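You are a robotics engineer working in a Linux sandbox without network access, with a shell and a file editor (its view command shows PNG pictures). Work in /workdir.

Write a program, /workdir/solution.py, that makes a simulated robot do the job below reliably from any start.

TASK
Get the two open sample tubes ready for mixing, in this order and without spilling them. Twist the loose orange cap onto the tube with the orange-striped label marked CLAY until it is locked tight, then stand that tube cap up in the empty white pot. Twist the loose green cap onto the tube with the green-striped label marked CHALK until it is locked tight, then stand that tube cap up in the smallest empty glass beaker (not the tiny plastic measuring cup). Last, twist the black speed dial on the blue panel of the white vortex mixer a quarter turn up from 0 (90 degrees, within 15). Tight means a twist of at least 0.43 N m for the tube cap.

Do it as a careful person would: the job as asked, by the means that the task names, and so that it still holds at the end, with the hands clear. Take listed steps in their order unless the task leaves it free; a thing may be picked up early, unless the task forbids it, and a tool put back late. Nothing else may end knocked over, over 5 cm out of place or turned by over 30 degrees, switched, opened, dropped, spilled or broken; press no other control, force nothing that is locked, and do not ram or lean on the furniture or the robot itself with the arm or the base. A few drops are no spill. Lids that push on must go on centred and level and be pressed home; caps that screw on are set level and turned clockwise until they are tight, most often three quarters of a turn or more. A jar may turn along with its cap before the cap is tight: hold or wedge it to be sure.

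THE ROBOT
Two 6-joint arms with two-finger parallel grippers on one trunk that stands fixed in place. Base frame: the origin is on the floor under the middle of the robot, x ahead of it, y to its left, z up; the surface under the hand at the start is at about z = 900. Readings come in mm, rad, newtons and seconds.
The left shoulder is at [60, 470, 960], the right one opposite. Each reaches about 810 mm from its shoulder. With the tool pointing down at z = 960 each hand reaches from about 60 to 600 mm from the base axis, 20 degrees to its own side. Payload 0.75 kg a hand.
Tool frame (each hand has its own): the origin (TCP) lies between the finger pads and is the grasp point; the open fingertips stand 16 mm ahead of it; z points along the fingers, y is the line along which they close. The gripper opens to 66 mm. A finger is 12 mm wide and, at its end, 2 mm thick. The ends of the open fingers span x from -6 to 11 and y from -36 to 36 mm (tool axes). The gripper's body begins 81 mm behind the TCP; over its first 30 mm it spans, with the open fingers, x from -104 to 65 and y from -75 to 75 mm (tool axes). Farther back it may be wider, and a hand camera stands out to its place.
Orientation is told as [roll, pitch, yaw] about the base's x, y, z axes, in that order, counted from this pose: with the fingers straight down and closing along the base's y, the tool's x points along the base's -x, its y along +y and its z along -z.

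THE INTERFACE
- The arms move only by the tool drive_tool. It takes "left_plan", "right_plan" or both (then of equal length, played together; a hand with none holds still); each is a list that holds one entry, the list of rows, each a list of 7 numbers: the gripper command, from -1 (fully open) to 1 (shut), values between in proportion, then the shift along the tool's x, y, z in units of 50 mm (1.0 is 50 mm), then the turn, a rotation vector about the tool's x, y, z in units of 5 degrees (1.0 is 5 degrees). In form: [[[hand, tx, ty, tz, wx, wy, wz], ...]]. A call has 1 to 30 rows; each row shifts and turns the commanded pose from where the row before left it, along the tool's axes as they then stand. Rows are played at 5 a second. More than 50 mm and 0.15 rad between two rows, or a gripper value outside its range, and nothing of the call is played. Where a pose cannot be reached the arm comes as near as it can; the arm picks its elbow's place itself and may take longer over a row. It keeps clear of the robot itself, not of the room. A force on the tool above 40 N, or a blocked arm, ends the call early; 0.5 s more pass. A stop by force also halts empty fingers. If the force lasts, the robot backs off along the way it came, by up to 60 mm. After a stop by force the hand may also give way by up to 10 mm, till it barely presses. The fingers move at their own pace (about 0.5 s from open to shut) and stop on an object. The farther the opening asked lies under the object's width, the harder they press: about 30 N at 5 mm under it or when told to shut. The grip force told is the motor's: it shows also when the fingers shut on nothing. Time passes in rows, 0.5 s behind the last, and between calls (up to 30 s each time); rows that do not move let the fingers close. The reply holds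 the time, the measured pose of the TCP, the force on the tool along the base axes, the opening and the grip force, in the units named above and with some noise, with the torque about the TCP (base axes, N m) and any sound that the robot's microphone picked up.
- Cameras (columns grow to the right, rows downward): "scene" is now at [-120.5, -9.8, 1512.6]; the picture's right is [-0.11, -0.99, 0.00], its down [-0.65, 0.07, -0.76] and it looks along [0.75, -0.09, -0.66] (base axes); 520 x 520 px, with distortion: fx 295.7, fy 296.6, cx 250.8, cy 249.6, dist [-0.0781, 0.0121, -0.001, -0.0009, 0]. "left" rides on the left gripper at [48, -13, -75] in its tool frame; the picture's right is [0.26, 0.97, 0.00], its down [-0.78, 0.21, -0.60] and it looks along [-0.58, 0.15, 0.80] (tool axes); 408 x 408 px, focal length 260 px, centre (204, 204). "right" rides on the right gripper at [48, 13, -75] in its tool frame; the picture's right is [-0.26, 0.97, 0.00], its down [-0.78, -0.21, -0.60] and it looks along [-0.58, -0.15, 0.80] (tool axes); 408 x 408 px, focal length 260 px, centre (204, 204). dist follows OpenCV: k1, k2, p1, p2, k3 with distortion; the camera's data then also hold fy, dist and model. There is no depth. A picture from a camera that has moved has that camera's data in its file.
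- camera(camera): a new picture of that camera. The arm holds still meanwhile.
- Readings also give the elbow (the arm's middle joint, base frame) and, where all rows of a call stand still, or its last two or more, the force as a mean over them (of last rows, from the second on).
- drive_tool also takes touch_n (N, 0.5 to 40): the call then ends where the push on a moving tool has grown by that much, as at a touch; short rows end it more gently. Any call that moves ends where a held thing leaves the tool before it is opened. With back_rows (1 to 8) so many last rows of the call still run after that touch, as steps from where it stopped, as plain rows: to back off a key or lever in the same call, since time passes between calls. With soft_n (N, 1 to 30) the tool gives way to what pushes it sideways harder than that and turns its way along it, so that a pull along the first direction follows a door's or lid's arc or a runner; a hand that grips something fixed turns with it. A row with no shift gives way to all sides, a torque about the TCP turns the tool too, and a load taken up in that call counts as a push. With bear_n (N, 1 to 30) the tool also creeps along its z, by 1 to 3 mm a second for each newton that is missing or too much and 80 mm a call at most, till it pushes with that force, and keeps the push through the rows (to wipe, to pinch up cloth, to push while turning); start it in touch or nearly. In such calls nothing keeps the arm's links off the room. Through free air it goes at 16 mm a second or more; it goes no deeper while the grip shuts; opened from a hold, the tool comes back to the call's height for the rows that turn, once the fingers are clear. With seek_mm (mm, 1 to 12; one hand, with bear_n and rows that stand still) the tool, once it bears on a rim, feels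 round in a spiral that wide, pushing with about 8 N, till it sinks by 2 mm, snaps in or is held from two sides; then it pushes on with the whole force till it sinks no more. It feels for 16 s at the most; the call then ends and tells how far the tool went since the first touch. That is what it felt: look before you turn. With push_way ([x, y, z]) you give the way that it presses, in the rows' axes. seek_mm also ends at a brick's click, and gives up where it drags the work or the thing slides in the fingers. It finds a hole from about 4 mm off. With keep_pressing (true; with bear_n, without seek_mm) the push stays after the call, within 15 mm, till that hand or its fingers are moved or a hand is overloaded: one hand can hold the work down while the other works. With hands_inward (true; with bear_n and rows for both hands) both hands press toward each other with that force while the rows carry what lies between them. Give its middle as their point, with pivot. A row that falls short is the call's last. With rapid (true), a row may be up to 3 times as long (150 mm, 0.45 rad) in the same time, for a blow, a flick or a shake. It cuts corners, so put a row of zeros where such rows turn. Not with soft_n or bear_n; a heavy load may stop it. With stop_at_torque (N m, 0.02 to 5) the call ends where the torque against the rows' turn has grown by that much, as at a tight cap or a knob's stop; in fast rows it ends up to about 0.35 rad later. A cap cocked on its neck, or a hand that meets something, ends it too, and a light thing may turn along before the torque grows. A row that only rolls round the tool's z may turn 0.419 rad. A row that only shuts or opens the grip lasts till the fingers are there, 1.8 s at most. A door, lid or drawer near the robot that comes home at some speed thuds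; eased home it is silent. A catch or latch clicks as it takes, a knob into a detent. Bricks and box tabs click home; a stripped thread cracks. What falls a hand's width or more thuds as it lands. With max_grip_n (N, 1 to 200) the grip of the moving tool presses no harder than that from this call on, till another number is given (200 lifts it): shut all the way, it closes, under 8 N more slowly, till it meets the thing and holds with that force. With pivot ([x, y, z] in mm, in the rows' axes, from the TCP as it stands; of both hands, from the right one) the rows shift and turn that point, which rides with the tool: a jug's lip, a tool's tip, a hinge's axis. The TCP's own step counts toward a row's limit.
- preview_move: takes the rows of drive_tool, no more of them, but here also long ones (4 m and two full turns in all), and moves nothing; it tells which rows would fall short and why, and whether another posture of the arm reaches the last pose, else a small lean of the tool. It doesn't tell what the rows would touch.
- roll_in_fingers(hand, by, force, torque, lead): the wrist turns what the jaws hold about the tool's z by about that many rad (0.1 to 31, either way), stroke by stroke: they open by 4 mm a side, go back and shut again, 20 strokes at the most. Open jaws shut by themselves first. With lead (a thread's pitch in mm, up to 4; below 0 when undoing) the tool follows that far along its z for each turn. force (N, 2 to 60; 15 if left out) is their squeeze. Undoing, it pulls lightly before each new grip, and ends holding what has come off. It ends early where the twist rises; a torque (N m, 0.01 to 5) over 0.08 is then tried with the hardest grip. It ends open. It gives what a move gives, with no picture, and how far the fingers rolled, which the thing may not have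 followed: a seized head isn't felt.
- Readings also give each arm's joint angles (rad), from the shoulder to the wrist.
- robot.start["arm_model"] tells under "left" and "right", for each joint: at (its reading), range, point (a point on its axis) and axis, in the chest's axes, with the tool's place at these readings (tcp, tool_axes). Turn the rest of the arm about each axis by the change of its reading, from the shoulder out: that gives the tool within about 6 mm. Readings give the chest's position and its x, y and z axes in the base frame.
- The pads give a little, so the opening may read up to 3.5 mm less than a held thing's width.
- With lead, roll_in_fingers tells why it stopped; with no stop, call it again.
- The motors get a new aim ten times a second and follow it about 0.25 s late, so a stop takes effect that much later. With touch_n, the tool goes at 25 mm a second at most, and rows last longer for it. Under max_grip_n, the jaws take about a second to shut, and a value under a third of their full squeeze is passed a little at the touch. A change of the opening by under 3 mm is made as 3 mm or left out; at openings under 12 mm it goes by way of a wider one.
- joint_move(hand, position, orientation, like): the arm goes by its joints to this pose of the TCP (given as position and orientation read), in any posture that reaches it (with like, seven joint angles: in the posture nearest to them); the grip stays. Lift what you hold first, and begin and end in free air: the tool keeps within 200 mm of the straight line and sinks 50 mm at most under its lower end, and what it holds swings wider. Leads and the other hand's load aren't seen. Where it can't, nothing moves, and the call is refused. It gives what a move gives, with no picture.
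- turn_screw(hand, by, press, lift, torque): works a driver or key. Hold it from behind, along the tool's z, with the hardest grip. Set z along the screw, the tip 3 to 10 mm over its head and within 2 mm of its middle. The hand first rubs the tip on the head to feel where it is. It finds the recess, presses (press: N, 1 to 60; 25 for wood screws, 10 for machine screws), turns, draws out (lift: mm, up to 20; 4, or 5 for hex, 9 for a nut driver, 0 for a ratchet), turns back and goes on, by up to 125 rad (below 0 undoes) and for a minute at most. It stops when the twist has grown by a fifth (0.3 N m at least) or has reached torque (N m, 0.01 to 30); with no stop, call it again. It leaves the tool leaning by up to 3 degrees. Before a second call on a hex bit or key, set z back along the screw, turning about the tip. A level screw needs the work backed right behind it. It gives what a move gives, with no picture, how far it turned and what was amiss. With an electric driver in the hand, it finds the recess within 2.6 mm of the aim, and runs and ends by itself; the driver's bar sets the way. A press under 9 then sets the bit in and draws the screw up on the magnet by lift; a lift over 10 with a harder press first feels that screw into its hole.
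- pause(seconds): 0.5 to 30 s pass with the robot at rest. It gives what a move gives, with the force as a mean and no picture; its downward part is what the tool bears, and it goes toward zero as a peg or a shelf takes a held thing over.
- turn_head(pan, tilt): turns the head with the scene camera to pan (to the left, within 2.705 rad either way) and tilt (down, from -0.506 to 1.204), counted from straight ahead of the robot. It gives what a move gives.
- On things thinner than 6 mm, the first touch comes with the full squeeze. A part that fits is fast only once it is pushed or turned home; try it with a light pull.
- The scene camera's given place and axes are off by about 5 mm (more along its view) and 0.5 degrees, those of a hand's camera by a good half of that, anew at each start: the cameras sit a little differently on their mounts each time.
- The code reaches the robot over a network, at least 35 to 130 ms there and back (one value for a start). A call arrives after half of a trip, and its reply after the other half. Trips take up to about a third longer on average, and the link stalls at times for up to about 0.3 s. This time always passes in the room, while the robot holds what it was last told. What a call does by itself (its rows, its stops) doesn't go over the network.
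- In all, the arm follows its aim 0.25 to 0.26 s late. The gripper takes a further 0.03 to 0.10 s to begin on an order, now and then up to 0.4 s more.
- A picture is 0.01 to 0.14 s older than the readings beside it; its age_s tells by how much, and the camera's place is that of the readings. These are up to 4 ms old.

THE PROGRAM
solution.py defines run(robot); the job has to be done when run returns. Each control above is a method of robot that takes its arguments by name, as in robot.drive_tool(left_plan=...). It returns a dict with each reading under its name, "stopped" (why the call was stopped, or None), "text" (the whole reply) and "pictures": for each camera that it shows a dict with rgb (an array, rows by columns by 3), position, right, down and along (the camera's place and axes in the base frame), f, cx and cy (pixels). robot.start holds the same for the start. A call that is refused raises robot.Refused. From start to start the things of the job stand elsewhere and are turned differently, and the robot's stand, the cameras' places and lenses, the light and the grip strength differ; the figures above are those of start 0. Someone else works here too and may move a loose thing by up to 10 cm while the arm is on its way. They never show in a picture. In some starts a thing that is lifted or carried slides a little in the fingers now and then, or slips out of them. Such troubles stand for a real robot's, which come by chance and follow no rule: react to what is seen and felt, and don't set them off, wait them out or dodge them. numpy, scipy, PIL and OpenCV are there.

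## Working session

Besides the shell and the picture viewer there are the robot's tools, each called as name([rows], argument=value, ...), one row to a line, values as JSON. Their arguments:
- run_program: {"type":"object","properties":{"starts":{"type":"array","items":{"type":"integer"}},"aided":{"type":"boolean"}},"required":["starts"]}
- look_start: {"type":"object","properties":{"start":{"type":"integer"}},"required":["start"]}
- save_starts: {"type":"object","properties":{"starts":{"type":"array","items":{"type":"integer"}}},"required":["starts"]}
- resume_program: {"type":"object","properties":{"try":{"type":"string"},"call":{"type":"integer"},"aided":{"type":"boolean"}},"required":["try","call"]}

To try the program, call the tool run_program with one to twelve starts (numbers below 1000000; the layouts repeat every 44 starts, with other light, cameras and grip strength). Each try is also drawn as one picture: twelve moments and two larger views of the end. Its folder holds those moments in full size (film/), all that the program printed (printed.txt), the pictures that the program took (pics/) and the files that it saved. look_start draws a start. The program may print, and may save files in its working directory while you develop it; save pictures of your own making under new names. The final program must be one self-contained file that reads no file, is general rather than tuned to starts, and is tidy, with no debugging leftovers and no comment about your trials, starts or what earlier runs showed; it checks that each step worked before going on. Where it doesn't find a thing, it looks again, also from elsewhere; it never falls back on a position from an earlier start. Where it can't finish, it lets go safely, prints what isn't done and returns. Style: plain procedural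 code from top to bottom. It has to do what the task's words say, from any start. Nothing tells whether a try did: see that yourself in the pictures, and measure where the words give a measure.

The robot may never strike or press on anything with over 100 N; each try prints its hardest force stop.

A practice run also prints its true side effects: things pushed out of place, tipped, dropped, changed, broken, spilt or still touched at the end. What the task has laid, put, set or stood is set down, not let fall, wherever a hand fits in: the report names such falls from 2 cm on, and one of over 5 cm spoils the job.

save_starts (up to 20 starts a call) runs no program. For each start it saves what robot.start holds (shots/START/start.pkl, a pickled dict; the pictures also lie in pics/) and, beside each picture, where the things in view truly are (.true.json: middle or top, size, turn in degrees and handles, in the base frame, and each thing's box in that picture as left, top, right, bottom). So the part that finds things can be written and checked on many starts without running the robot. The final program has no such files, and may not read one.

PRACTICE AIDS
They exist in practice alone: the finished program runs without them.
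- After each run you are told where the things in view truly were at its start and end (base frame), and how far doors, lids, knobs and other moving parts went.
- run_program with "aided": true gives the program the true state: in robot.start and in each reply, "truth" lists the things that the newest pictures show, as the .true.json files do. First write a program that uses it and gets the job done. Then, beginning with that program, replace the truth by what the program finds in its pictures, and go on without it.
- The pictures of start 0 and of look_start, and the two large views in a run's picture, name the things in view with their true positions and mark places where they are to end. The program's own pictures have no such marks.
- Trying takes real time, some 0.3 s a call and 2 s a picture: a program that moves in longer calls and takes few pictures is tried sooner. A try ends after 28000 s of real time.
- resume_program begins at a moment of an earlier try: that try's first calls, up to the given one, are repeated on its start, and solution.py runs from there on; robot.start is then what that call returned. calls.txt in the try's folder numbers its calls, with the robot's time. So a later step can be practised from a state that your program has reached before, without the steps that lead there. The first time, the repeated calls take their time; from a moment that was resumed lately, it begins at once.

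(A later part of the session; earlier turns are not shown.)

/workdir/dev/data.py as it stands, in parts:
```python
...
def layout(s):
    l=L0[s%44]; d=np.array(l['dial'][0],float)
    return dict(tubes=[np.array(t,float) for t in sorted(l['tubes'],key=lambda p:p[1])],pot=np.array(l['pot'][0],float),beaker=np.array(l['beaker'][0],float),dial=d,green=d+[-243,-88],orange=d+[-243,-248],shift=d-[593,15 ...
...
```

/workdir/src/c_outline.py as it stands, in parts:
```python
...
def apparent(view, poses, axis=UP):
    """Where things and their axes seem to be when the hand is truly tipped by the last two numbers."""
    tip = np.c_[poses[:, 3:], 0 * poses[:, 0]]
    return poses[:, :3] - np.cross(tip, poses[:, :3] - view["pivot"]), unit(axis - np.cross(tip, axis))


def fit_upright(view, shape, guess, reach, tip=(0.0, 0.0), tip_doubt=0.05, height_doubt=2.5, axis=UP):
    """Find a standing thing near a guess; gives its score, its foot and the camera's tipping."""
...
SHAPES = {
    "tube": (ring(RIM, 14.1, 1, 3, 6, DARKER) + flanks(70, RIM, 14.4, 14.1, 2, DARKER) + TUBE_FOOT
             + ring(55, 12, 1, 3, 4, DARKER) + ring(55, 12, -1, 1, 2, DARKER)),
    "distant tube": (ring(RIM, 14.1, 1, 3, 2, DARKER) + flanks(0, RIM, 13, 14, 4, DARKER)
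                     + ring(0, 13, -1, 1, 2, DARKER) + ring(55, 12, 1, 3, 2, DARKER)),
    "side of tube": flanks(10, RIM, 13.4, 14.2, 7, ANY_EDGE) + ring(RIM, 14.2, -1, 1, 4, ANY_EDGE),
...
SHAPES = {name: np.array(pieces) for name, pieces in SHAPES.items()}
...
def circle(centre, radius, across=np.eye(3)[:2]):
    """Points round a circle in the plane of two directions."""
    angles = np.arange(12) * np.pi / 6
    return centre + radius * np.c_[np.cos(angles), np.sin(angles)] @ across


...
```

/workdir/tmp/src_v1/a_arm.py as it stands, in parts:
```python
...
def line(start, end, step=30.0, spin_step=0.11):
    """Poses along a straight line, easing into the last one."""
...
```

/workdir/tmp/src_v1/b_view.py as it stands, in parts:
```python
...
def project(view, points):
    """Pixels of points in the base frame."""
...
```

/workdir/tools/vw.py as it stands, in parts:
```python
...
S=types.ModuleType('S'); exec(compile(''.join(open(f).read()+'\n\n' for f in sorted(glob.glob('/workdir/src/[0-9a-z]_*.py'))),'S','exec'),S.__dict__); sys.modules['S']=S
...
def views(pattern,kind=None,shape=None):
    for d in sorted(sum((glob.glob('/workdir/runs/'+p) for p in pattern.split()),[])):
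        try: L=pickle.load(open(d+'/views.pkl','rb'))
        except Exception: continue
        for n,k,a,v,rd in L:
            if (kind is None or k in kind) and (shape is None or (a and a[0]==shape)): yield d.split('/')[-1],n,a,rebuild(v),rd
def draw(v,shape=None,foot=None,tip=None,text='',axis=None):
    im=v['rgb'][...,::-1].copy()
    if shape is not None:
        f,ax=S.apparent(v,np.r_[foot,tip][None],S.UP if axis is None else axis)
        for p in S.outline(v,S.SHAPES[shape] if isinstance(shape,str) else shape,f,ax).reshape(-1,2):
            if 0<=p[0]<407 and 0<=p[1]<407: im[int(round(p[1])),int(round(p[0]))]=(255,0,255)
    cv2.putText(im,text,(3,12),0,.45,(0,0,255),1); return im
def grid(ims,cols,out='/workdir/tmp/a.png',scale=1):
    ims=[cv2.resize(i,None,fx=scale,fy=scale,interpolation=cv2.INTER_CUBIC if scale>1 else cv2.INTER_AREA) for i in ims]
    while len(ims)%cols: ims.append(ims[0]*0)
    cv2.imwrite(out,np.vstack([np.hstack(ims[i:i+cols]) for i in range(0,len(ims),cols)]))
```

View /workdir/tmp/a.png

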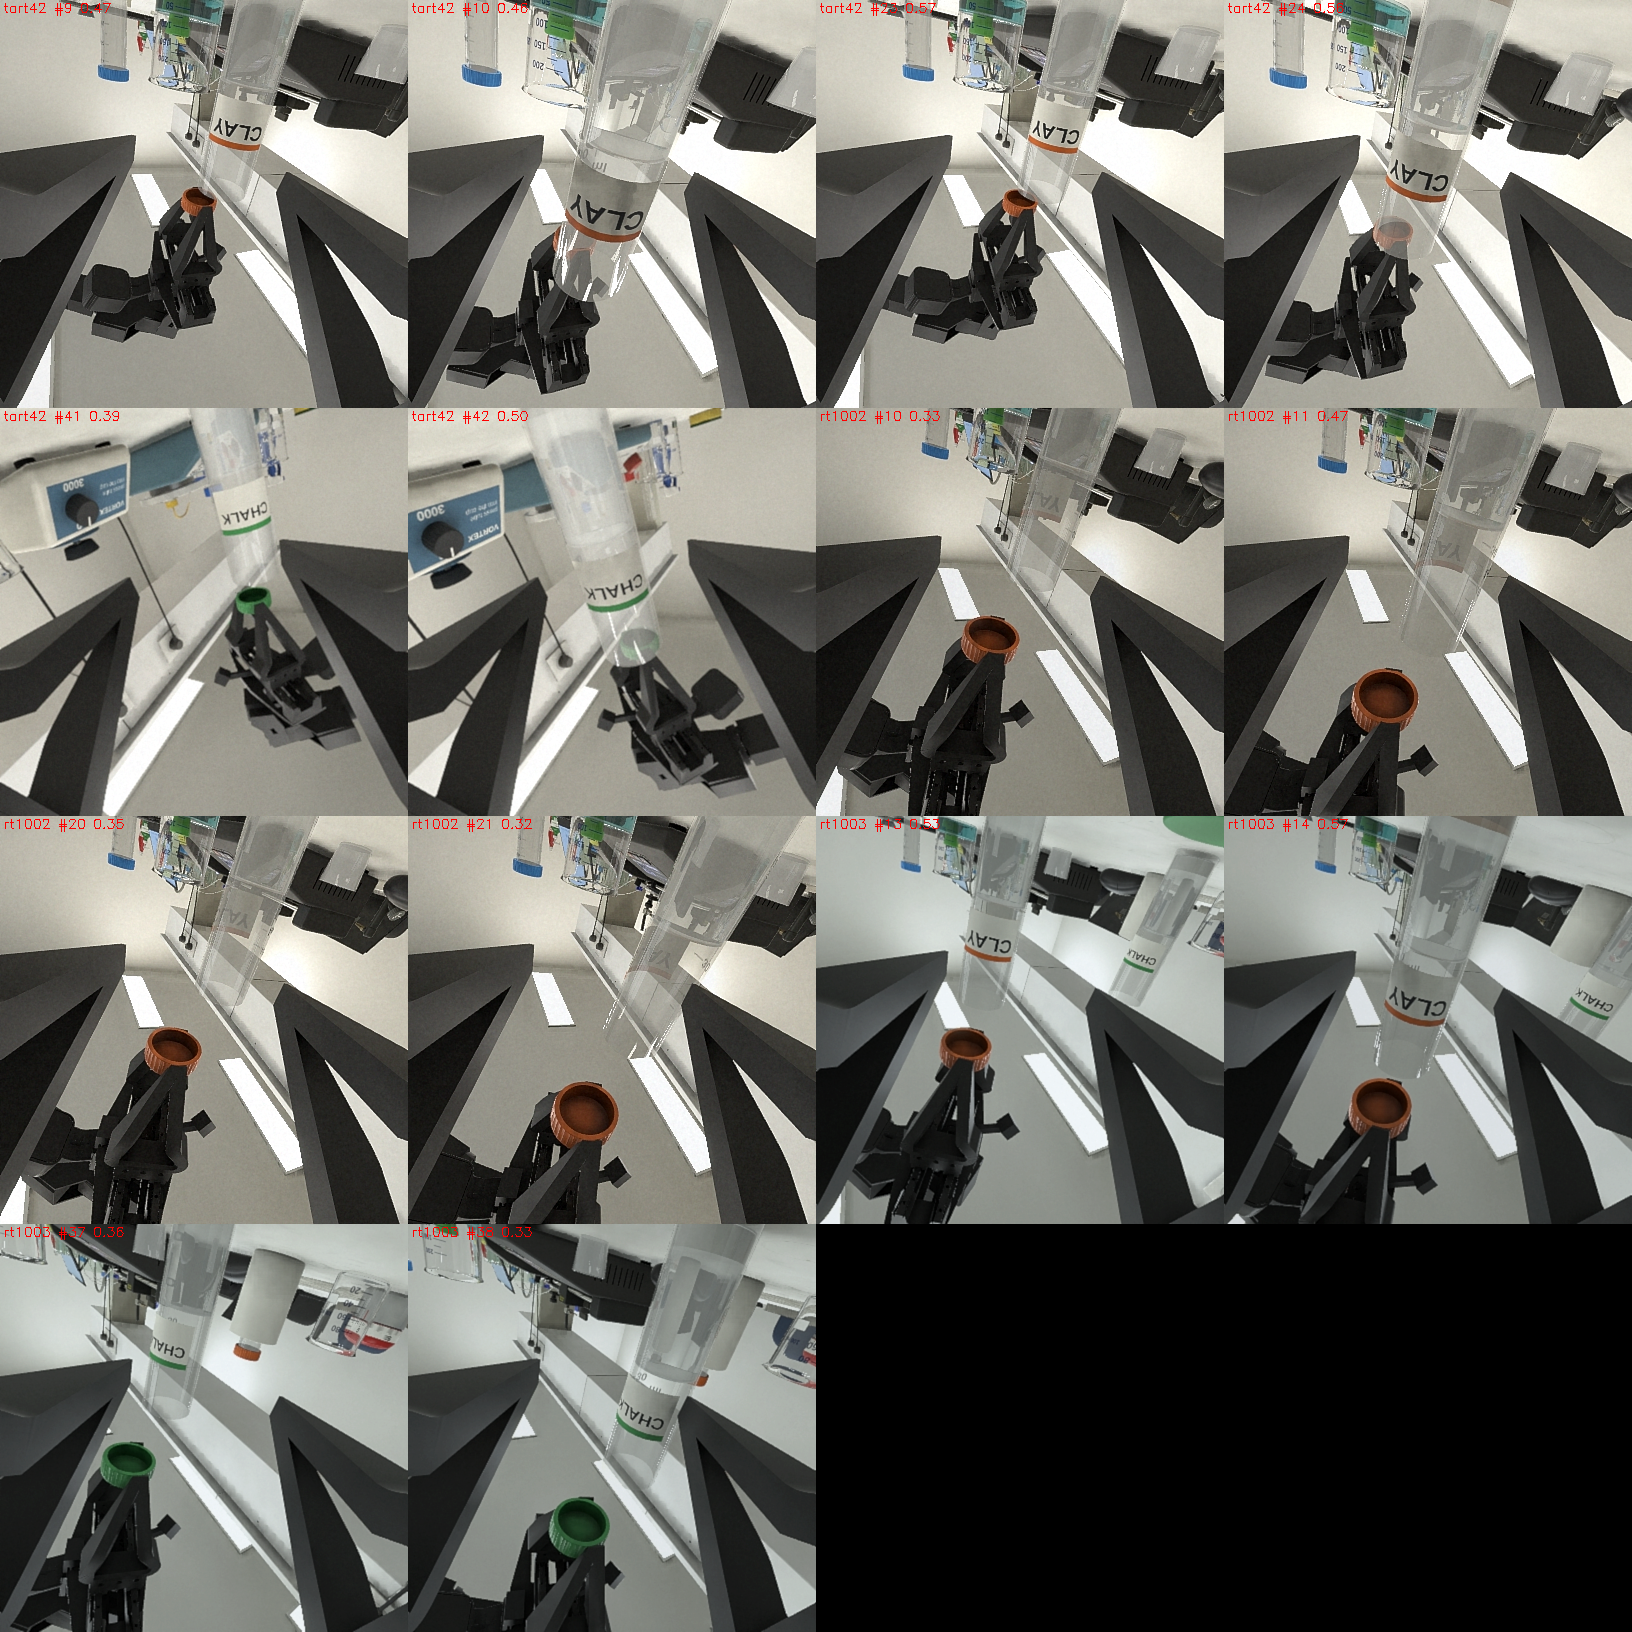

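```bash
cd /workdir; for d in runs/02[2-9]*; do echo $d $(stat -c %y $d/solution.py | cut -c12-19) $(stat -c %y $d/calls.txt | cut -c12-19) $(stat -c %y $d/film.png | cut -c12-19) $(tail -1 $d/calls.txt | cut -c1-50) pics $(ls $d/pics | grep -c png); done; cat dev/data.py
```

```text
runs/024_start10 10:38:31 00:00:00 00:00:00 57 60.1 s drive_tool pics 26
runs/024_start13 10:39:27 00:00:00 00:00:00 66 67.0 s drive_tool pics 29
runs/024_start15 10:37:34 00:00:00 00:00:00 63 67.7 s drive_tool pics 28
runs/024_start2 10:38:33 00:00:00 00:00:00 63 69.9 s drive_tool pics 28
runs/024_start22 10:38:32 00:00:00 00:00:00 67 72.7 s drive_tool pics 29
runs/024_start23 10:39:21 00:00:00 00:00:00 60 60.9 s drive_tool pics 27
runs/024_start29 10:38:32 00:00:00 00:00:00 60 60.1 s drive_tool pics 27
runs/024_start30 10:37:34 00:00:00 00:00:00 60 58.9 s drive_tool pics 27
runs/024_start35 10:37:37 00:00:00 00:00:00 66 72.8 s drive_tool pics 29
runs/024_start39 10:39:25 00:00:00 00:00:00 53 52.8 s drive_tool pics 25
runs/024_start43 10:39:25 00:00:00 00:00:00 60 61.4 s drive_tool pics 27
runs/024_start6 10:37:35 00:00:00 00:00:00 66 71.8 s drive_tool pics 29
runs/025_start42 11:51:24 00:00:00 00:00:00 29 37.1 s joint_move pics 14
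runs/026_start42 11:54:59 00:00:00 00:00:00 45 66.9 s camera pics 14
runs/027_start42 11:58:39 00:00:00 00:00:00 43 66.2 s joint_move pics 0
runs/028_start42 12:03:31 00:00:00 00:00:00 278 482.8 s drive_tool pics 68
runs/029_start1001 12:32:01 00:00:00 00:00:00 487 1092.9 s drive_tool pics 117
runs/029_start1002 12:32:01 00:00:00 00:00:00 473 995.8 s drive_tool pics 113
runs/029_start1003 12:32:01 00:00:00 00:00:00 707 1509.8 s drive_tool pics 168
runs/029_start1004 12:32:01 00:00:00 00:00:00 635 1236.5 s drive_tool pics 157
import pickle,json,numpy as np,sys
sys.path.insert(0,'/workdir/dev')
L0=pickle.load(open('/workdir/dev/layouts0.pkl','rb'))
def layout(s):
    l=L0[s%44]; d=np.array(l['dial'][0],float)
    return dict(tubes=[np.array(t,float) for t in sorted(l['tubes'],key=lambda p:p[1])],pot=np.array(l['pot'][0],float),beaker=np.array(l['beaker'][0],float),dial=d,green=d+[-243,-88],orange=d+[-243,-248],shift=d-[593,158])
def shot(s,cam='scene'):
    st=pickle.load(open(f'/workdir/shots/{s}/start.pkl','rb'))
    return st['pictures'][cam],json.load(open(f'/workdir/shots/{s}/pics/000_{cam}.true.json'))['things']ls: cannot access 'runs/027_start42/pics': No such file or directory
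```

```bash
cd /workdir; cat > tmp/v2.py <<'E'
import sys; sys.path.insert(0,'tools')
from vw import *
from data import layout
np.set_printoptions(precision=1,suppress=True)
last=None
for d,n,a,v,rd in views('028* 029*',('measure','confirm')):
    s=int(d.split('start')[1]); L=layout(s)
    if d!=last: print(d,{k:np.round(np.array(x),0).tolist() for k,x in L.items()}); last=d
    if a[0] not in('tube','side of tube','cap','cap from below','rim','capped tube'): continue
    if a[1]<0.3 or (s>100 and n>45): continue
    hand=min(S.HANDS,key=lambda h:np.linalg.norm(np.array(rd[h+'_position'])-v['pivot']))
    q=rd[hand+'_joint angles']
    print(n,hand[0],a[0][:8],'%.2f'%a[1],a[2],np.round(a[3]*57.3,1),'roll %.1f'%q[6])
E
python3 tmp/v2.py
```

```text
028_start42 {'tubes': [[367.0, -187.0], [405.0, 175.0]], 'pot': [591.0, -64.0], 'beaker': [564.0, 92.0], 'dial': [593.0, 208.0], 'green': [350.0, 120.0], 'orange': [350.0, -40.0], 'shift': [0.0, 50.0]}
2 r tube 0.51 [ 373.4 -190.2  903.5] [1.6 1.2] roll 0.0
3 l tube 0.61 [398.4 181.8 905.5] [ 2.2 -0.9] roll -0.0
6 r tube 0.55 [ 367.6 -193.   902.1] [0.2 2.5] roll 0.0
7 r cap 0.94 [352.1 -36.8 897.8] [0.8 3.1] roll 0.0
8 r cap 0.93 [352.  -35.5 898.2] [1.5 3.6] roll 0.0
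9 l side of  0.47 [ 394.1 -199.8  904.5] [ 2.6 -2.9] roll -0.0
10 l side of  0.46 [ 407.3 -207.   902.3] [ 1.  -4.1] roll 0.1
12 l cap from 0.40 [ 409.6 -191.4 1022.4] [ 1.1 -0. ] roll 0.1
14 r tube 0.39 [ 381.9 -183.5  903.9] [1.5 1.7] roll 0.0
15 r tube 0.45 [ 329.2 -446.4  902.9] [2.1 3.1] roll -0.0
17 r tube 0.34 [ 334.9 -423.8  904.2] [-1.   4.6] roll -1.0
18 r tube 0.42 [ 381.1 -185.3  904.3] [1.1 1.7] roll -0.0
20 r tube 0.49 [ 378.2 -185.3  903.3] [0.4 2.3] roll -0.0
21 r cap 0.94 [350.6 -32.4 897.8] [1.2 3.2] roll 0.0
22 r cap 0.92 [350.9 -31.9 898.2] [1.7 2.9] roll 0.0
23 l side of  0.57 [ 392.5 -170.7  904.7] [ 0.5 -5.1] roll 0.0
24 l side of  0.56 [ 394.9 -176.4  906.5] [ 2.  -2.8] roll 0.1
25 l rim 0.58 [ 395.1 -172.8  904.8] [ 2.4 -0.5] roll 0.1
26 l cap from 0.52 [ 391.8 -175.6 1027.3] [-0.1 -2.6] roll 0.1
27 l cap from 0.59 [ 392.4 -172.4 1024.1] [ 0.1 -2.2] roll 0.1
28 l cap from 0.63 [ 393.5 -173.1 1018.7] [ 1.2 -2.5] roll 0.1
29 l cap from 0.61 [ 393.9 -173.5 1018.4] [ 1.9 -2.2] roll 0.1
33 r capped t 0.80 [ 383.9 -163.5  906.1] [0.6 1.5] roll -1.6
34 r capped t 0.92 [ 380.2 -165.5  904.7] [0.8 1.8] roll -1.6
38 l tube 0.60 [409.1 172.4 902.2] [ 0.1 -3.1] roll -0.0
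39 l cap 0.95 [349.6 118.9 899.7] [ 0.8 -2.3] roll 1.2
40 l cap 0.95 [348.1 120.2 900.8] [ 1.7 -1.4] roll 1.2
41 r side of  0.39 [388.  188.2 903.7] [0.5 2.2] roll 0.0
42 r side of  0.50 [390.4 187.2 903.9] [1.1 1.7] roll -0.0
43 r rim 0.58 [391.3 188.4 905.5] [0.3 2.1] roll -0.1
44 r cap from 0.77 [ 393.6  183.6 1022.3] [-0.1  0.1] roll -0.1
45 r cap from 0.74 [ 389.7  188.8 1022. ] [-0.2  0.4] roll -0.1
46 r cap from 0.74 [ 389.6  188.7 1018.2] [-0.2 -0.2] roll -0.1
47 r cap from 0.74 [ 389.7  188.9 1018.3] [-0.3 -0.2] roll -0.1
51 l capped t 0.92 [410.6 181.3 904.3] [ 2.7 -2.4] roll 2.2
52 l capped t 0.95 [409.5 183.1 904.3] [ 2.7 -2.2] roll 2.1
029_start1001 {'tubes': [[422.0, -234.0], [381.0, 120.0]], 'pot': [520.0, -37.0], 'beaker': [673.0, 68.0], 'dial': [593.0, 158.0], 'green': [350.0, 70.0], 'orange': [350.0, -90.0], 'shift': [0.0, 0.0]}
2 r tube 0.58 [ 425.1 -237.4  903.8] [-1.3 -1.5] roll 0.0
3 l tube 0.35 [363.4  89.2 902.7] [ 4.1 -3.2] roll 0.0
4 r tube 0.40 [ 330.3 -494.5  901.4] [-1.9  2.5] roll -0.0
5 l tube 0.33 [665.1 108.8 901. ] [ 4.5 -2.7] roll -2.4
24 r tube 0.56 [ 414.5 -235.   904.3] [-0.4  0.8] roll -0.0
26 r tube 0.39 [ 332.1 -494.1  902. ] [-1.9  1.6] roll -0.0
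27 l tube 0.32 [664.9 108.  903.3] [ 4.2 -2.5] roll -2.4
31 r tube 0.31 [ 451.5 -414.9  904.5] [-1.4  0.7] roll 0.0
38 l tube 0.31 [606.5 330.3 904.7] [-3.9 -3.6] roll -2.3
43 r tube 0.58 [ 423.1 -238.9  904.2] [-1.6 -1.1] roll -0.0
45 r tube 0.40 [ 333.  -494.8  901.8] [-1.9  1.4] roll -0.0
029_start1002 {'tubes': [[344.0, -165.0], [447.0, 51.0]], 'pot': [643.0, -142.0], 'beaker': [595.0, -13.0], 'dial': [593.0, 158.0], 'green': [350.0, 70.0], 'orange': [350.0, -90.0], 'shift': [0.0, 0.0]}
2 l tube 0.56 [445.1  60.5 902.7] [-1.7  0.2] roll -2.3
3 r tube 0.57 [ 330.5 -177.2  904.9] [1.1 1.1] roll 0.0
6 r tube 0.65 [ 334.2 -175.6  904.6] [1.1 1.3] roll 0.0
7 r cap 0.93 [353.5 -97.2 898.1] [1.6 0.9] roll 2.0
8 r cap 0.93 [354.5 -96.5 898.6] [ 1.8 -0.9] roll 2.0
9 l cap from 0.73 [ 340.9 -167.6 1046.9] [-1.1  2.8] roll 0.0
10 l side of  0.33 [ 342.7 -164.   902.3] [0.1 0.8] roll 0.0
11 l side of  0.47 [ 348.3 -160.5  903. ] [-0.4  1.6] roll -0.0
12 l rim 0.44 [ 351.8 -166.9  902.7] [-2.1 -3.3] roll -0.0
13 l cap from 0.36 [ 358.6 -179.4 1025.5] [-2.7 -1.2] roll -0.0
16 r tube 0.63 [ 334.9 -177.1  904.5] [0.8 1.6] roll -0.0
17 r cap 0.93 [355.3 -95.2 898.2] [2.3 1.1] roll 2.0
18 r cap 0.94 [355.6 -95.7 898.7] [2.1 0.4] roll 2.0
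19 l cap from 0.71 [ 338.4 -169.4 1047.1] [-1.1  1.8] roll 0.0
20 l side of  0.35 [ 330.9 -178.1  904.4] [1.4 0.2] roll 0.0
21 l side of  0.32 [ 326.9 -179.1  903.4] [-1.8  3.7] roll -0.0
23 l tube 0.32 [432.8  49.2 898.8] [-3.   2.6] roll 0.0
24 r tube 0.38 [ 324.6 -488.8  901.2] [0.5 0.7] roll -0.0
29 l tube 0.55 [455.7  55.2 901.7] [-2.5 -1.6] roll -2.3
33 l tube 0.32 [605.8 356.3 902.9] [-3.3 -0.3] roll -2.3
41 l tube 0.32 [433.9  50.2 901.1] [-3.   1.8] roll 0.0
42 r tube 0.38 [ 324.  -489.2  900.2] [0.5 1.1] roll -0.0
029_start1003 {'tubes': [[503.0, -167.0], [452.0, -104.0]], 'pot': [631.0, -251.0], 'beaker': [657.0, -160.0], 'dial': [593.0, 58.0], 'green': [350.0, -30.0], 'orange': [350.0, -190.0], 'shift': [0.0, -100.0]}
2 r tube 0.76 [ 501.1 -167.9  902.9] [ 1.9 -1.6] roll -0.0
3 r tube 0.56 [ 442.4 -113.   903.6] [0.5 0.3] roll -0.0
6 r tube 0.59 [ 496.2 -165.1  900.4] [0.6 0.1] roll 2.2
7 r tube 0.49 [ 500.8 -170.8  902.7] [-1.5 -1.3] roll 2.2
9 r tube 0.59 [ 317.2 -115.2  902.1] [ 0.1 -0.9] roll 0.0
10 r cap 0.94 [ 349.4 -195.   897.7] [ 0.5 -0.1] roll -0.5
11 r cap 0.94 [ 350.1 -193.9  897.5] [0.6 0.4] roll -0.5
12 l cap from 0.67 [ 310.2 -114.1 1052.3] [0.7 0.5] roll -0.0
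13 l side of  0.53 [ 314.4 -112.8  905.6] [ 1.7 -0.6] roll -0.0
14 l side of  0.57 [ 311.8 -110.   904.7] [0.9 0. ] roll 0.0
15 l rim 0.61 [ 311.4 -109.3  905.6] [1.6 1.1] roll 0.0
16 l cap from 0.52 [ 310.2 -113.4 1028.8] [-1.   1.7] roll 0.0
17 l cap from 0.68 [ 312.2 -110.4 1024.7] [0.  0.8] roll 0.0
18 l cap from 0.66 [ 312.5 -107.4 1019. ] [0.4 1.1] roll 0.0
19 l cap from 0.63 [ 310.7 -107.9 1016.9] [0.  1.2] roll 0.0
20 l cap from 0.43 [ 310.3 -109.7 1009.8] [-0.5 -3.1] roll -0.0
24 r capped t 0.69 [ 323.2 -101.4  898. ] [ 1.6 -1.6] roll -2.2
25 r capped t 0.82 [ 320.3 -102.3  895. ] [ 1.4 -0.5] roll -2.2
28 r cap 0.50 [ 626.9 -256.9 1010.7] [ 1.1 -0.6] roll -2.4
30 r tube 0.61 [ 446.9 -113.3  905.9] [-1.4 -0.4] roll 2.6
31 r tube 0.66 [ 448.7 -112.1  906.2] [-2.3 -0.3] roll 2.5
33 r tube 0.57 [ 430.6 -141.4  905.4] [-0.5  1.5] roll 0.0
34 r cap 0.93 [347.2 -37.4 897.5] [0.3 1.2] roll 0.0
35 r cap 0.94 [349.8 -35.3 897.5] [0.5 1.7] roll 0.0
36 l cap from 0.62 [ 424.  -138.9 1053.8] [-0.2  2.6] roll -0.0
37 l side of  0.36 [ 416.3 -143.7  903.9] [0.6 1.2] roll -0.0
38 l side of  0.33 [ 409.6 -143.5  904.3] [ 0.4 -1.5] roll -0.0
44 r tube 0.32 [ 640.5 -215.2  902.9] [-1.8  0. ] roll -2.2
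029_start1004 {'tubes': [[383.0, -246.0], [470.0, 232.0]], 'pot': [579.0, -197.0], 'beaker': [596.0, 50.0], 'dial': [593.0, 158.0], 'green': [350.0, 70.0], 'orange': [350.0, -90.0], 'shift': [0.0, 0.0]}
2 r tube 0.64 [ 370.  -245.7  904.3] [1.1 1.7] roll 0.0
3 l tube 0.31 [494.3 216.8 903. ] [-6.7 -2.4] roll -0.0
4 r tube 0.39 [ 322.  -489.5  901.6] [0.6 4.1] roll -0.0
10 l tube 0.30 [700.5 199.7 902. ] [-3.4  0.3] roll -2.2
16 l tube 0.33 [630.1 338.5 901.8] [-2.3  1.4] roll -2.2
17 l tube 0.35 [603.4 202.7 901.6] [ 0.2 -2.2] roll -2.3
18 l tube 0.33 [567.5 369.  902.1] [-0.4 -0.7] roll 0.0
22 r tube 0.65 [ 370.1 -244.7  904.9] [1.3 1.6] roll 0.0
23 l tube 0.34 [486.3 219.7 902.4] [-6.2 -0.9] roll 0.0
24 r tube 0.38 [ 323.2 -489.7  901.7] [0.6 3.6] roll 0.0
36 l tube 0.36 [582.2 371.8 903.7] [ 1.3 -1.8] roll 0.0
37 l tube 0.31 [601.5 203.2 902.7] [ 0.1 -2.1] roll -2.3
42 r tube 0.63 [ 373.2 -244.7  903.8] [1.1 1. ] roll 0.0
44 r tube 0.37 [ 325.1 -490.2  901.3] [0.4 3.1] roll -0.0
```

```bash
cd /workdir; cat > tmp/v3.py <<'E'
import sys; sys.path.insert(0,'tools')
from vw import *
ims=[]
sel={('1001',2),('1001',3),('1004',2),('1004',3),('1002',2),('1002',3),('1003',3),('1004',23)}
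for d,n,a,v,rd in views('029*',('confirm',),'tube'):
    if (d[-4:],n) in sel:
        im=draw(v,'tube',a[2],a[3],text=d[-4:]+' #%d %.2f'%(n,a[1]))
        ims.append(im)
grid(ims,4,scale=1.0)
E
python3 tmp/v3.py
```

```text
(no output)
```

View /workdir/tmp/a.png

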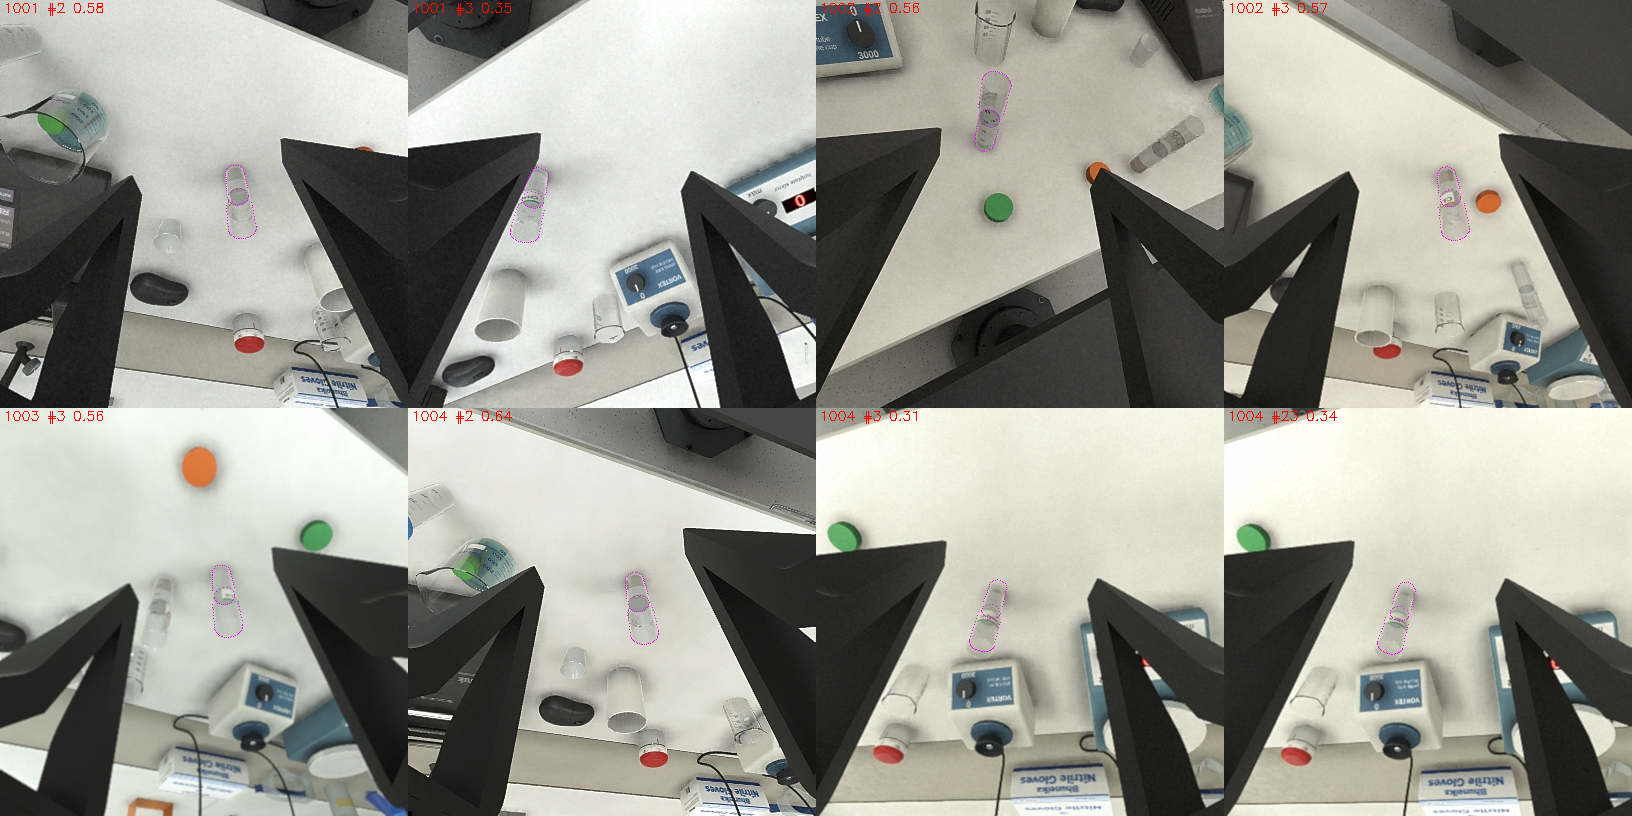

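```bash
cd /workdir; cat > tmp/v4.py <<'E'
import sys; sys.path.insert(0,'tools')
from vw import *
from data import layout
ims=[]
sel={('1001',3):1,('1004',3):1,('1004',23):1,('1002',3):0}
for d,n,a,v,rd in views('029*',('confirm',),'tube'):
    if (d[-4:],n) in sel:
        t=layout(int(d[-4:]))['tubes'][sel[d[-4:],n]]
        for hd,td in ((2.5,.05),(8,.1)):
            t0=time.time()
            sc,f,tip=S.fit_upright(v,S.SHAPES['tube'],np.r_[t,903],40,tip_doubt=td,height_doubt=hd)
            print(d,n,hd,'%.2f'%sc,f-np.r_[t,900],np.degrees(tip),'%.1fs'%(time.time()-t0))
            im=draw(v,'tube',f,tip); c=S.project(v,S.apparent(v,np.r_[f,tip][None])[0][0]+[0,0,65]).astype(int)
            ims.append(im[c[1]-55:c[1]+55,c[0]-40:c[0]+40])
        ims.append(draw(v)[c[1]-55:c[1]+55,c[0]-40:c[0]+40])
grid(ims,6,scale=3.2)
E
python3 tmp/v4.py
```

```text
029_start1001 3 2.5 0.44 [ -4.9 -45.6   1.6] [ 1.7 -5.5] 1.6s
029_start1001 3 8 0.52 [  2.3 -53.9   1.9] [ 0.5 -6.9] 1.6s
029_start1002 3 2.5 0.57 [-13.4 -12.1   4.9] [1.1 1.1] 1.6s
029_start1002 3 8 0.58 [-17.5 -16.3   6.6] [0.3 1.7] 1.6s
029_start1004 3 2.5 0.31 [ 13.4 -10.6   2.6] [-6.  -0.6] 1.3s
029_start1004 3 8 0.39 [ 33.7 -20.1   6.9] [-7.9 -4.3] 1.3s
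029_start1004 23 2.5 0.35 [ 16.  -11.9   2.2] [-6.1 -0.8] 1.5s
029_start1004 23 8 0.45 [ 39.4 -36.7 -11.7] [-9.2  0.7] 1.4s
```

View /workdir/tmp/a.png

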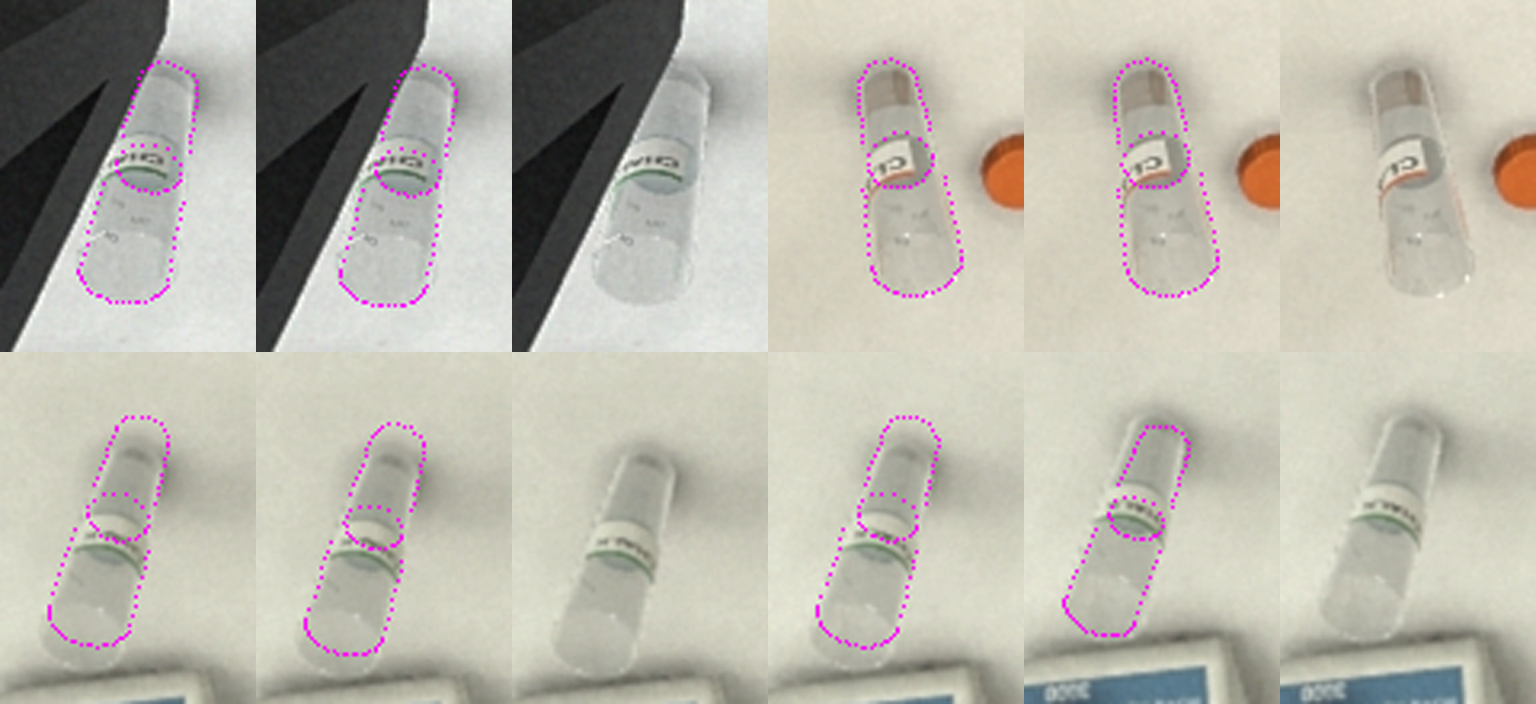

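```bash
cd /workdir; head -16 runs/029_start1001/dbg.txt | cut -c1-150; cat runs/029_start1001/printed.txt; cat > tmp/v5.py <<'E'
import sys; sys.path.insert(0,'tools')
from vw import *
from data import layout
ims=[]
sel={('1001',3):1,('1004',3):1,('1002',3):0}
for d,n,a,v,rd in views('029*',('confirm',),'tube'):
    if (d[-4:],n) in sel:
        L=layout(int(d[-4:])); im=draw(v)
        for p,h in [(L['tubes'][0],110),(L['tubes'][1],110),(L['pot'],90),(L['beaker'],71),(L['dial'],53),(L['green'],12),(L['orange'],12)]:
            a_,b_=[tuple(int(x) for x in S.project(v,np.r_[p,900+z])) for z in (0,h)]
            cv2.line(im,a_,b_,(255,0,255),1); cv2.circle(im,b_,3,(255,0,255))
        print(d,n,rd['left_joint angles'],rd['left_position'],v['place'])
        ims.append(im)
grid(ims,3,scale=1.3)
E
python3 tmp/v5.py
```

```text
3/3 STEP screw_on (CLAY tube orange cap)
7/7 lead pot 0.68 [527.,-40.,900.]
11/19 confirm#1 pot  0.83 [511.,-43.3,904.3] [-0.035,0.012] 0.00
11/19 lid [0.,0.]
11/19 lead orange cap 0.84 [359.,-90.,900.]
11/19 lead green cap 0.92 [359.,70.,900.]
11/19 lead dial 0.92 [603.,160.,900.]
11/19 lead tube 0.71 [431.,-235.,900.]
15/32 confirm#2 tube  0.58 [425.1,-237.4,903.8] [-0.022,-0.026] 0.00
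15/32 lid [-0.004,-0.009]
15/32 lead tube 0.69 [391.,120.,900.]
20/39 confirm#3 tube  0.35 [363.4,89.2,902.7] [0.072,-0.055] -0.01
20/39 lid [-0.002,-0.005]
20/39 lead tube 0.52 [347.,-490.,900.]
25/46 confirm#4 tube  0.40 [330.3,-494.5,901.4] [-0.033,0.043] -0.02
25/46 lid [-0.5,0.4]
screw_on can't find the CLAY tube and the CHALK tube
screw_on can't find the CLAY tube and the CHALK tube
screw_on the CLAY tube isn't where it was
screw_on the CLAY tube isn't where it was
screw_on can't find the CLAY tube
Not done: the orange cap isn't tight on the CLAY tube; the CLAY tube doesn't stand in the pot; the green cap isn't tight on the CHALK tube; the CHALK tube doesn't stand in the beaker; the dial isn't set
029_start1001 3 [0.819, -0.183, 0.0, 1.283, -0.003, 1.874, 0.003] [269.0, 248.0, 1204.9] [ 250.4  248.7 1209.6]
029_start1002 3 [0.314, -0.424, 0.0, 1.499, -0.007, 1.885, 0.014] [280.2, 399.8, 1204.0] [ 200.7 -295.1 1208.4]
029_start1004 3 [0.503, -0.22, 0.0, 1.33, 0.0, 1.861, -0.003] [319.0, 327.6, 1202.4] [ 301.2  322.9 1209.1]
```

View /workdir/tmp/a.png

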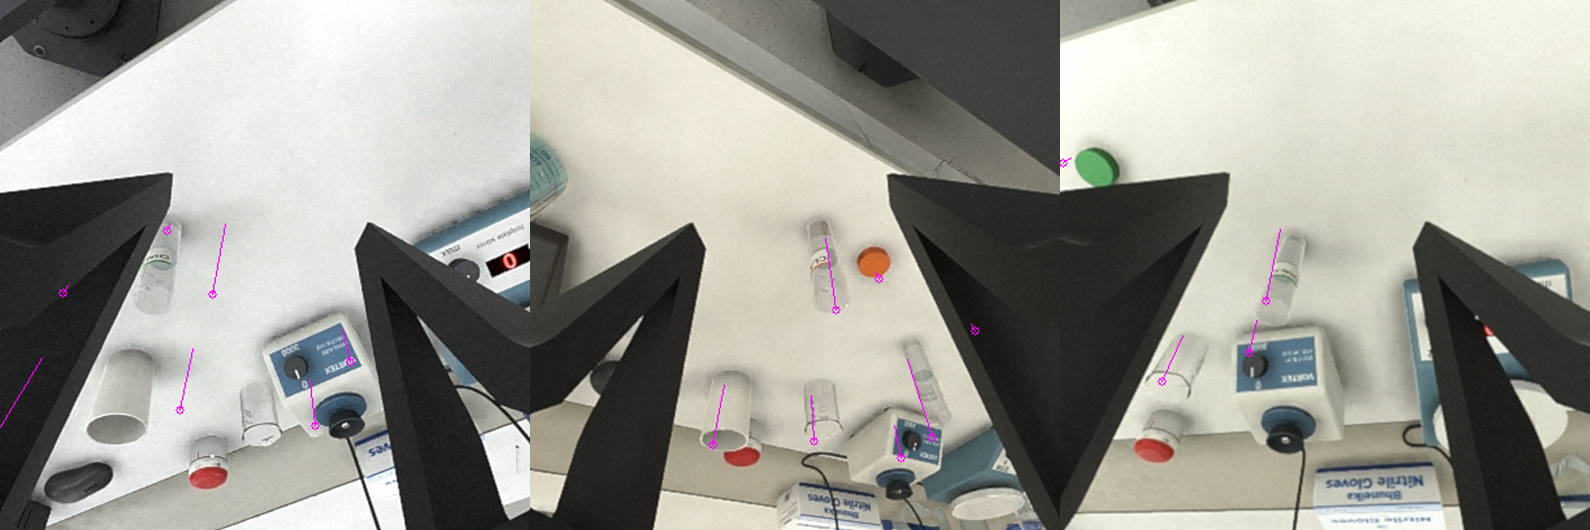

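```bash
cd /workdir; tail -45 runs/024_start2/solution.py; python3 - <<'E'
import pickle,json
print(json.dumps(json.load(open('/workdir/shots/5/pics/000_scene.true.json')))[:1500])
E
ls runs/024_start2; cat tools/cmpfit.py
```

```text
def park(h): swing(h,np.array([280,400 if h=='left' else -400,1200.]),tool_axes(-0.3 if h=='left' else 0.3,1.4))
def pic(h,tag,**k):
    r=call('camera',camera=h); r['tag']=(tag,k,state['reading'])
def run(robot):
    import os
    lay=layout(int(os.getcwd().split('start')[-1]))
    robot=init(robot)
    try:
        for h in HANDS: park(h); pic(h,'park')
        call('turn_head',pan=0,tilt=0.75)
        for k in range(3): pic('scene','scene')
        for h in HANDS:
            side=1 if h=='left' else -1
            for name,P in (('clay',lay['tubes'][0]),('chalk',lay['tubes'][1]),('pot',lay['pot']),('beaker',lay['beaker'])):
                if nearer(P)!=h: continue
                try:
                    tube=name in('clay','chalk')
                    A=tool_axes(outward(h,P)+0.3*side,0.9 if tube else 0.42,np.pi); fw=unit(A[:,2]*[1,1,0])
                    swing(h,at_height(P,1190)-fw*130,A); pic(h,name,far=2)
                    if tube:
                        move(h,at_height(P,1000)-A[:,2]*100,A,within=5); pic(h,name,far=1)
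                        move(h,at_height(P,1000)-A[:,2]*48,A,within=4); pic(h,name,far=0)
                    else:
                        move(h,at_height(P,1125)-fw*60,A,within=5); pic(h,name,far=1)
                        move(h,at_height(P,1125),A,within=5); pic(h,name,far=0)
                    move(h,at_height(P,1190)-fw*130,A,within=20)
                except (Trouble,robot.Refused) as e: print(name,h,str(e)[:100])
            for name in('orange','green'):
                P=lay[name]
                if nearer(P)!=h: continue
                try:
                    A=tool_axes(outward(h,P),np.pi/2,0.5)
                    swing(h,at_height(P,1180)-unit(np.r_[P-SHOULDER[h][:2],0])*70,tool_axes(outward(h,P),1.3,0.5)); move(h,at_height(P,1040),A,within=5); pic(h,name,far=1)
                    if min(np.linalg.norm(P-t) for t in lay['tubes'])>120: move(h,at_height(P,945),A,within=3); pic(h,name,far=0); move(h,at_height(P,1040),A,within=20)
                    move(h,at_height(P,1180)-unit(np.r_[P-SHOULDER[h][:2],0])*70,tool_axes(outward(h,P),1.3,0.5),within=20)
                except (Trouble,robot.Refused) as e: print(name,h,str(e)[:100])
            if h=='left':
                try:
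                    D=at_height(lay['dial'],953); A=tool_axes(0,0.63,np.pi*0.75)
                    swing(h,D-A[:,2]*150+[0,0,130],A); move(h,D-A[:,2]*150+[0,0,30],A,within=5); pic(h,'dial',far=1)
                    move(h,D-A[:,2]*150+[0,0,130],A,within=20)
                except (Trouble,robot.Refused) as e: print('dial',h,str(e)[:100])
            park(h)
            set_grip(h,30); pic(h,'grip30'); set_grip(h,0); pic(h,'grip0'); print(h,state['reading'][h+'_finger_force']); set_grip(h,66)
    finally: robot.save()
{"time_s": 0.0, "things": [{"name": "sample tube", "centre": [423.0, -36.0, 955.0], "size": [30.0, 28.0, 110.0], "yaw": 33.0, "tilt": 0, "foot_top_z": [900.0, 1010.0], "box": [285, 266, 300, 299]}, {"name": "rod pot", "centre": [606.0, -153.0, 945.0], "size": [64.0, 61.0, 90.0], "yaw": -174.0, "tilt": 0, "foot_top_z": [900.0, 990.0], "box": [318, 234, 340, 265]}, {"name": "sample tube", "centre": [434.0, 65.0, 955.0], "size": [30.0, 28.0, 110.0], "yaw": 123.0, "tilt": 0, "foot_top_z": [900.0, 1010.0], "box": [252, 260, 262, 294]}, {"name": "small beaker", "centre": [599.0, 59.0, 936.0], "size": [55.0, 54.0, 71.0], "yaw": 135.0, "tilt": 0, "foot_top_z": [900.0, 971.0], "box": [256, 234, 272, 259]}, {"name": "vortex speed dial", "centre": [593.0, 158.0, 953.0], "handles": [[592.0, 158.0, 953.0]], "moves": "turns", "axis": [0.81, 0.0, -0.59], "pivot": [600.0, 158.0, 948.0], "now": 0.0, "shut_open": [0.0, 180.0], "box": [230, 237, 238, 246]}, {"name": "tube cap", "centre": [350.0, -90.0, 906.0], "size": [36.0, 36.0, 12.0], "yaw": -90.0, "tilt": 0, "foot_top_z": [900.0, 912.0], "box": [302, 311, 316, 325]}, {"name": "tube cap", "centre": [350.0, 70.0, 906.0], "size": [36.0, 36.0, 12.0], "yaw": -90.0, "tilt": 0, "foot_top_z": [900.0, 912.0], "box": [244, 305, 257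, 319]}, {"name": "measuring cup", "centre": [542.0, -295.0, 919.0], "size": [42.0, 40.0, 38.0], "yaw": -90.0, "tilt": 0, "foot_top_z": [900.0, 938.0], "box": [365, 263, 381, 280]}, {"name": "glass beaker", "centre": [408.0
calls.txt
film
film.png
log.pkl
pics
printed.txt
solution.py
import sys;sys.path.insert(0,'/workdir/tools')
from evalfit import *
def two(i):
    s,name,far,cam,p,rd=ALL[i]; v=getview(i); T=truth(s,name); sh=S.SHAPES[KIND[name]]; T0=T+[0,0,-1.5 if KIND[name]=='cap' else 3]
    val,foot,tip=S.fit_upright(v,sh,T0+[8,-8,0],32)
    return s,name,far,cam,val,foot-T,np.degrees(tip)
if __name__=='__main__':
  for kind in sys.argv[1:]:
    idx=[i for i,a in enumerate(ALL) if KIND.get(a[1])==kind]; t=time.time(); R=Pool(2).map(two,idx)
    print(kind,len(R),'%.0fs'%(time.time()-t))
    for far in (2,1,0):
        r=[x for x in R if x[2]==far]
        if r:
            ref={x[:2]:x[5] for x in R if x[2]==1}
            d=np.array([np.linalg.norm((x[5]-ref.get(x[:2],x[5]))[:2]) for x in r]); sc=np.array([x[4] for x in r])
            print('  far',far,'score',np.sort(sc)[:4].round(2).tolist(),'med %.2f'%np.median(sc),'dev from far1',np.sort(d)[::-1][:5].round(0).tolist(),'med %.1f'%np.median(d),'z %.1f+-%.1f'%(np.mean([x[5][2] for x in r]),np.std([x[5][2] for x in r])))
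```

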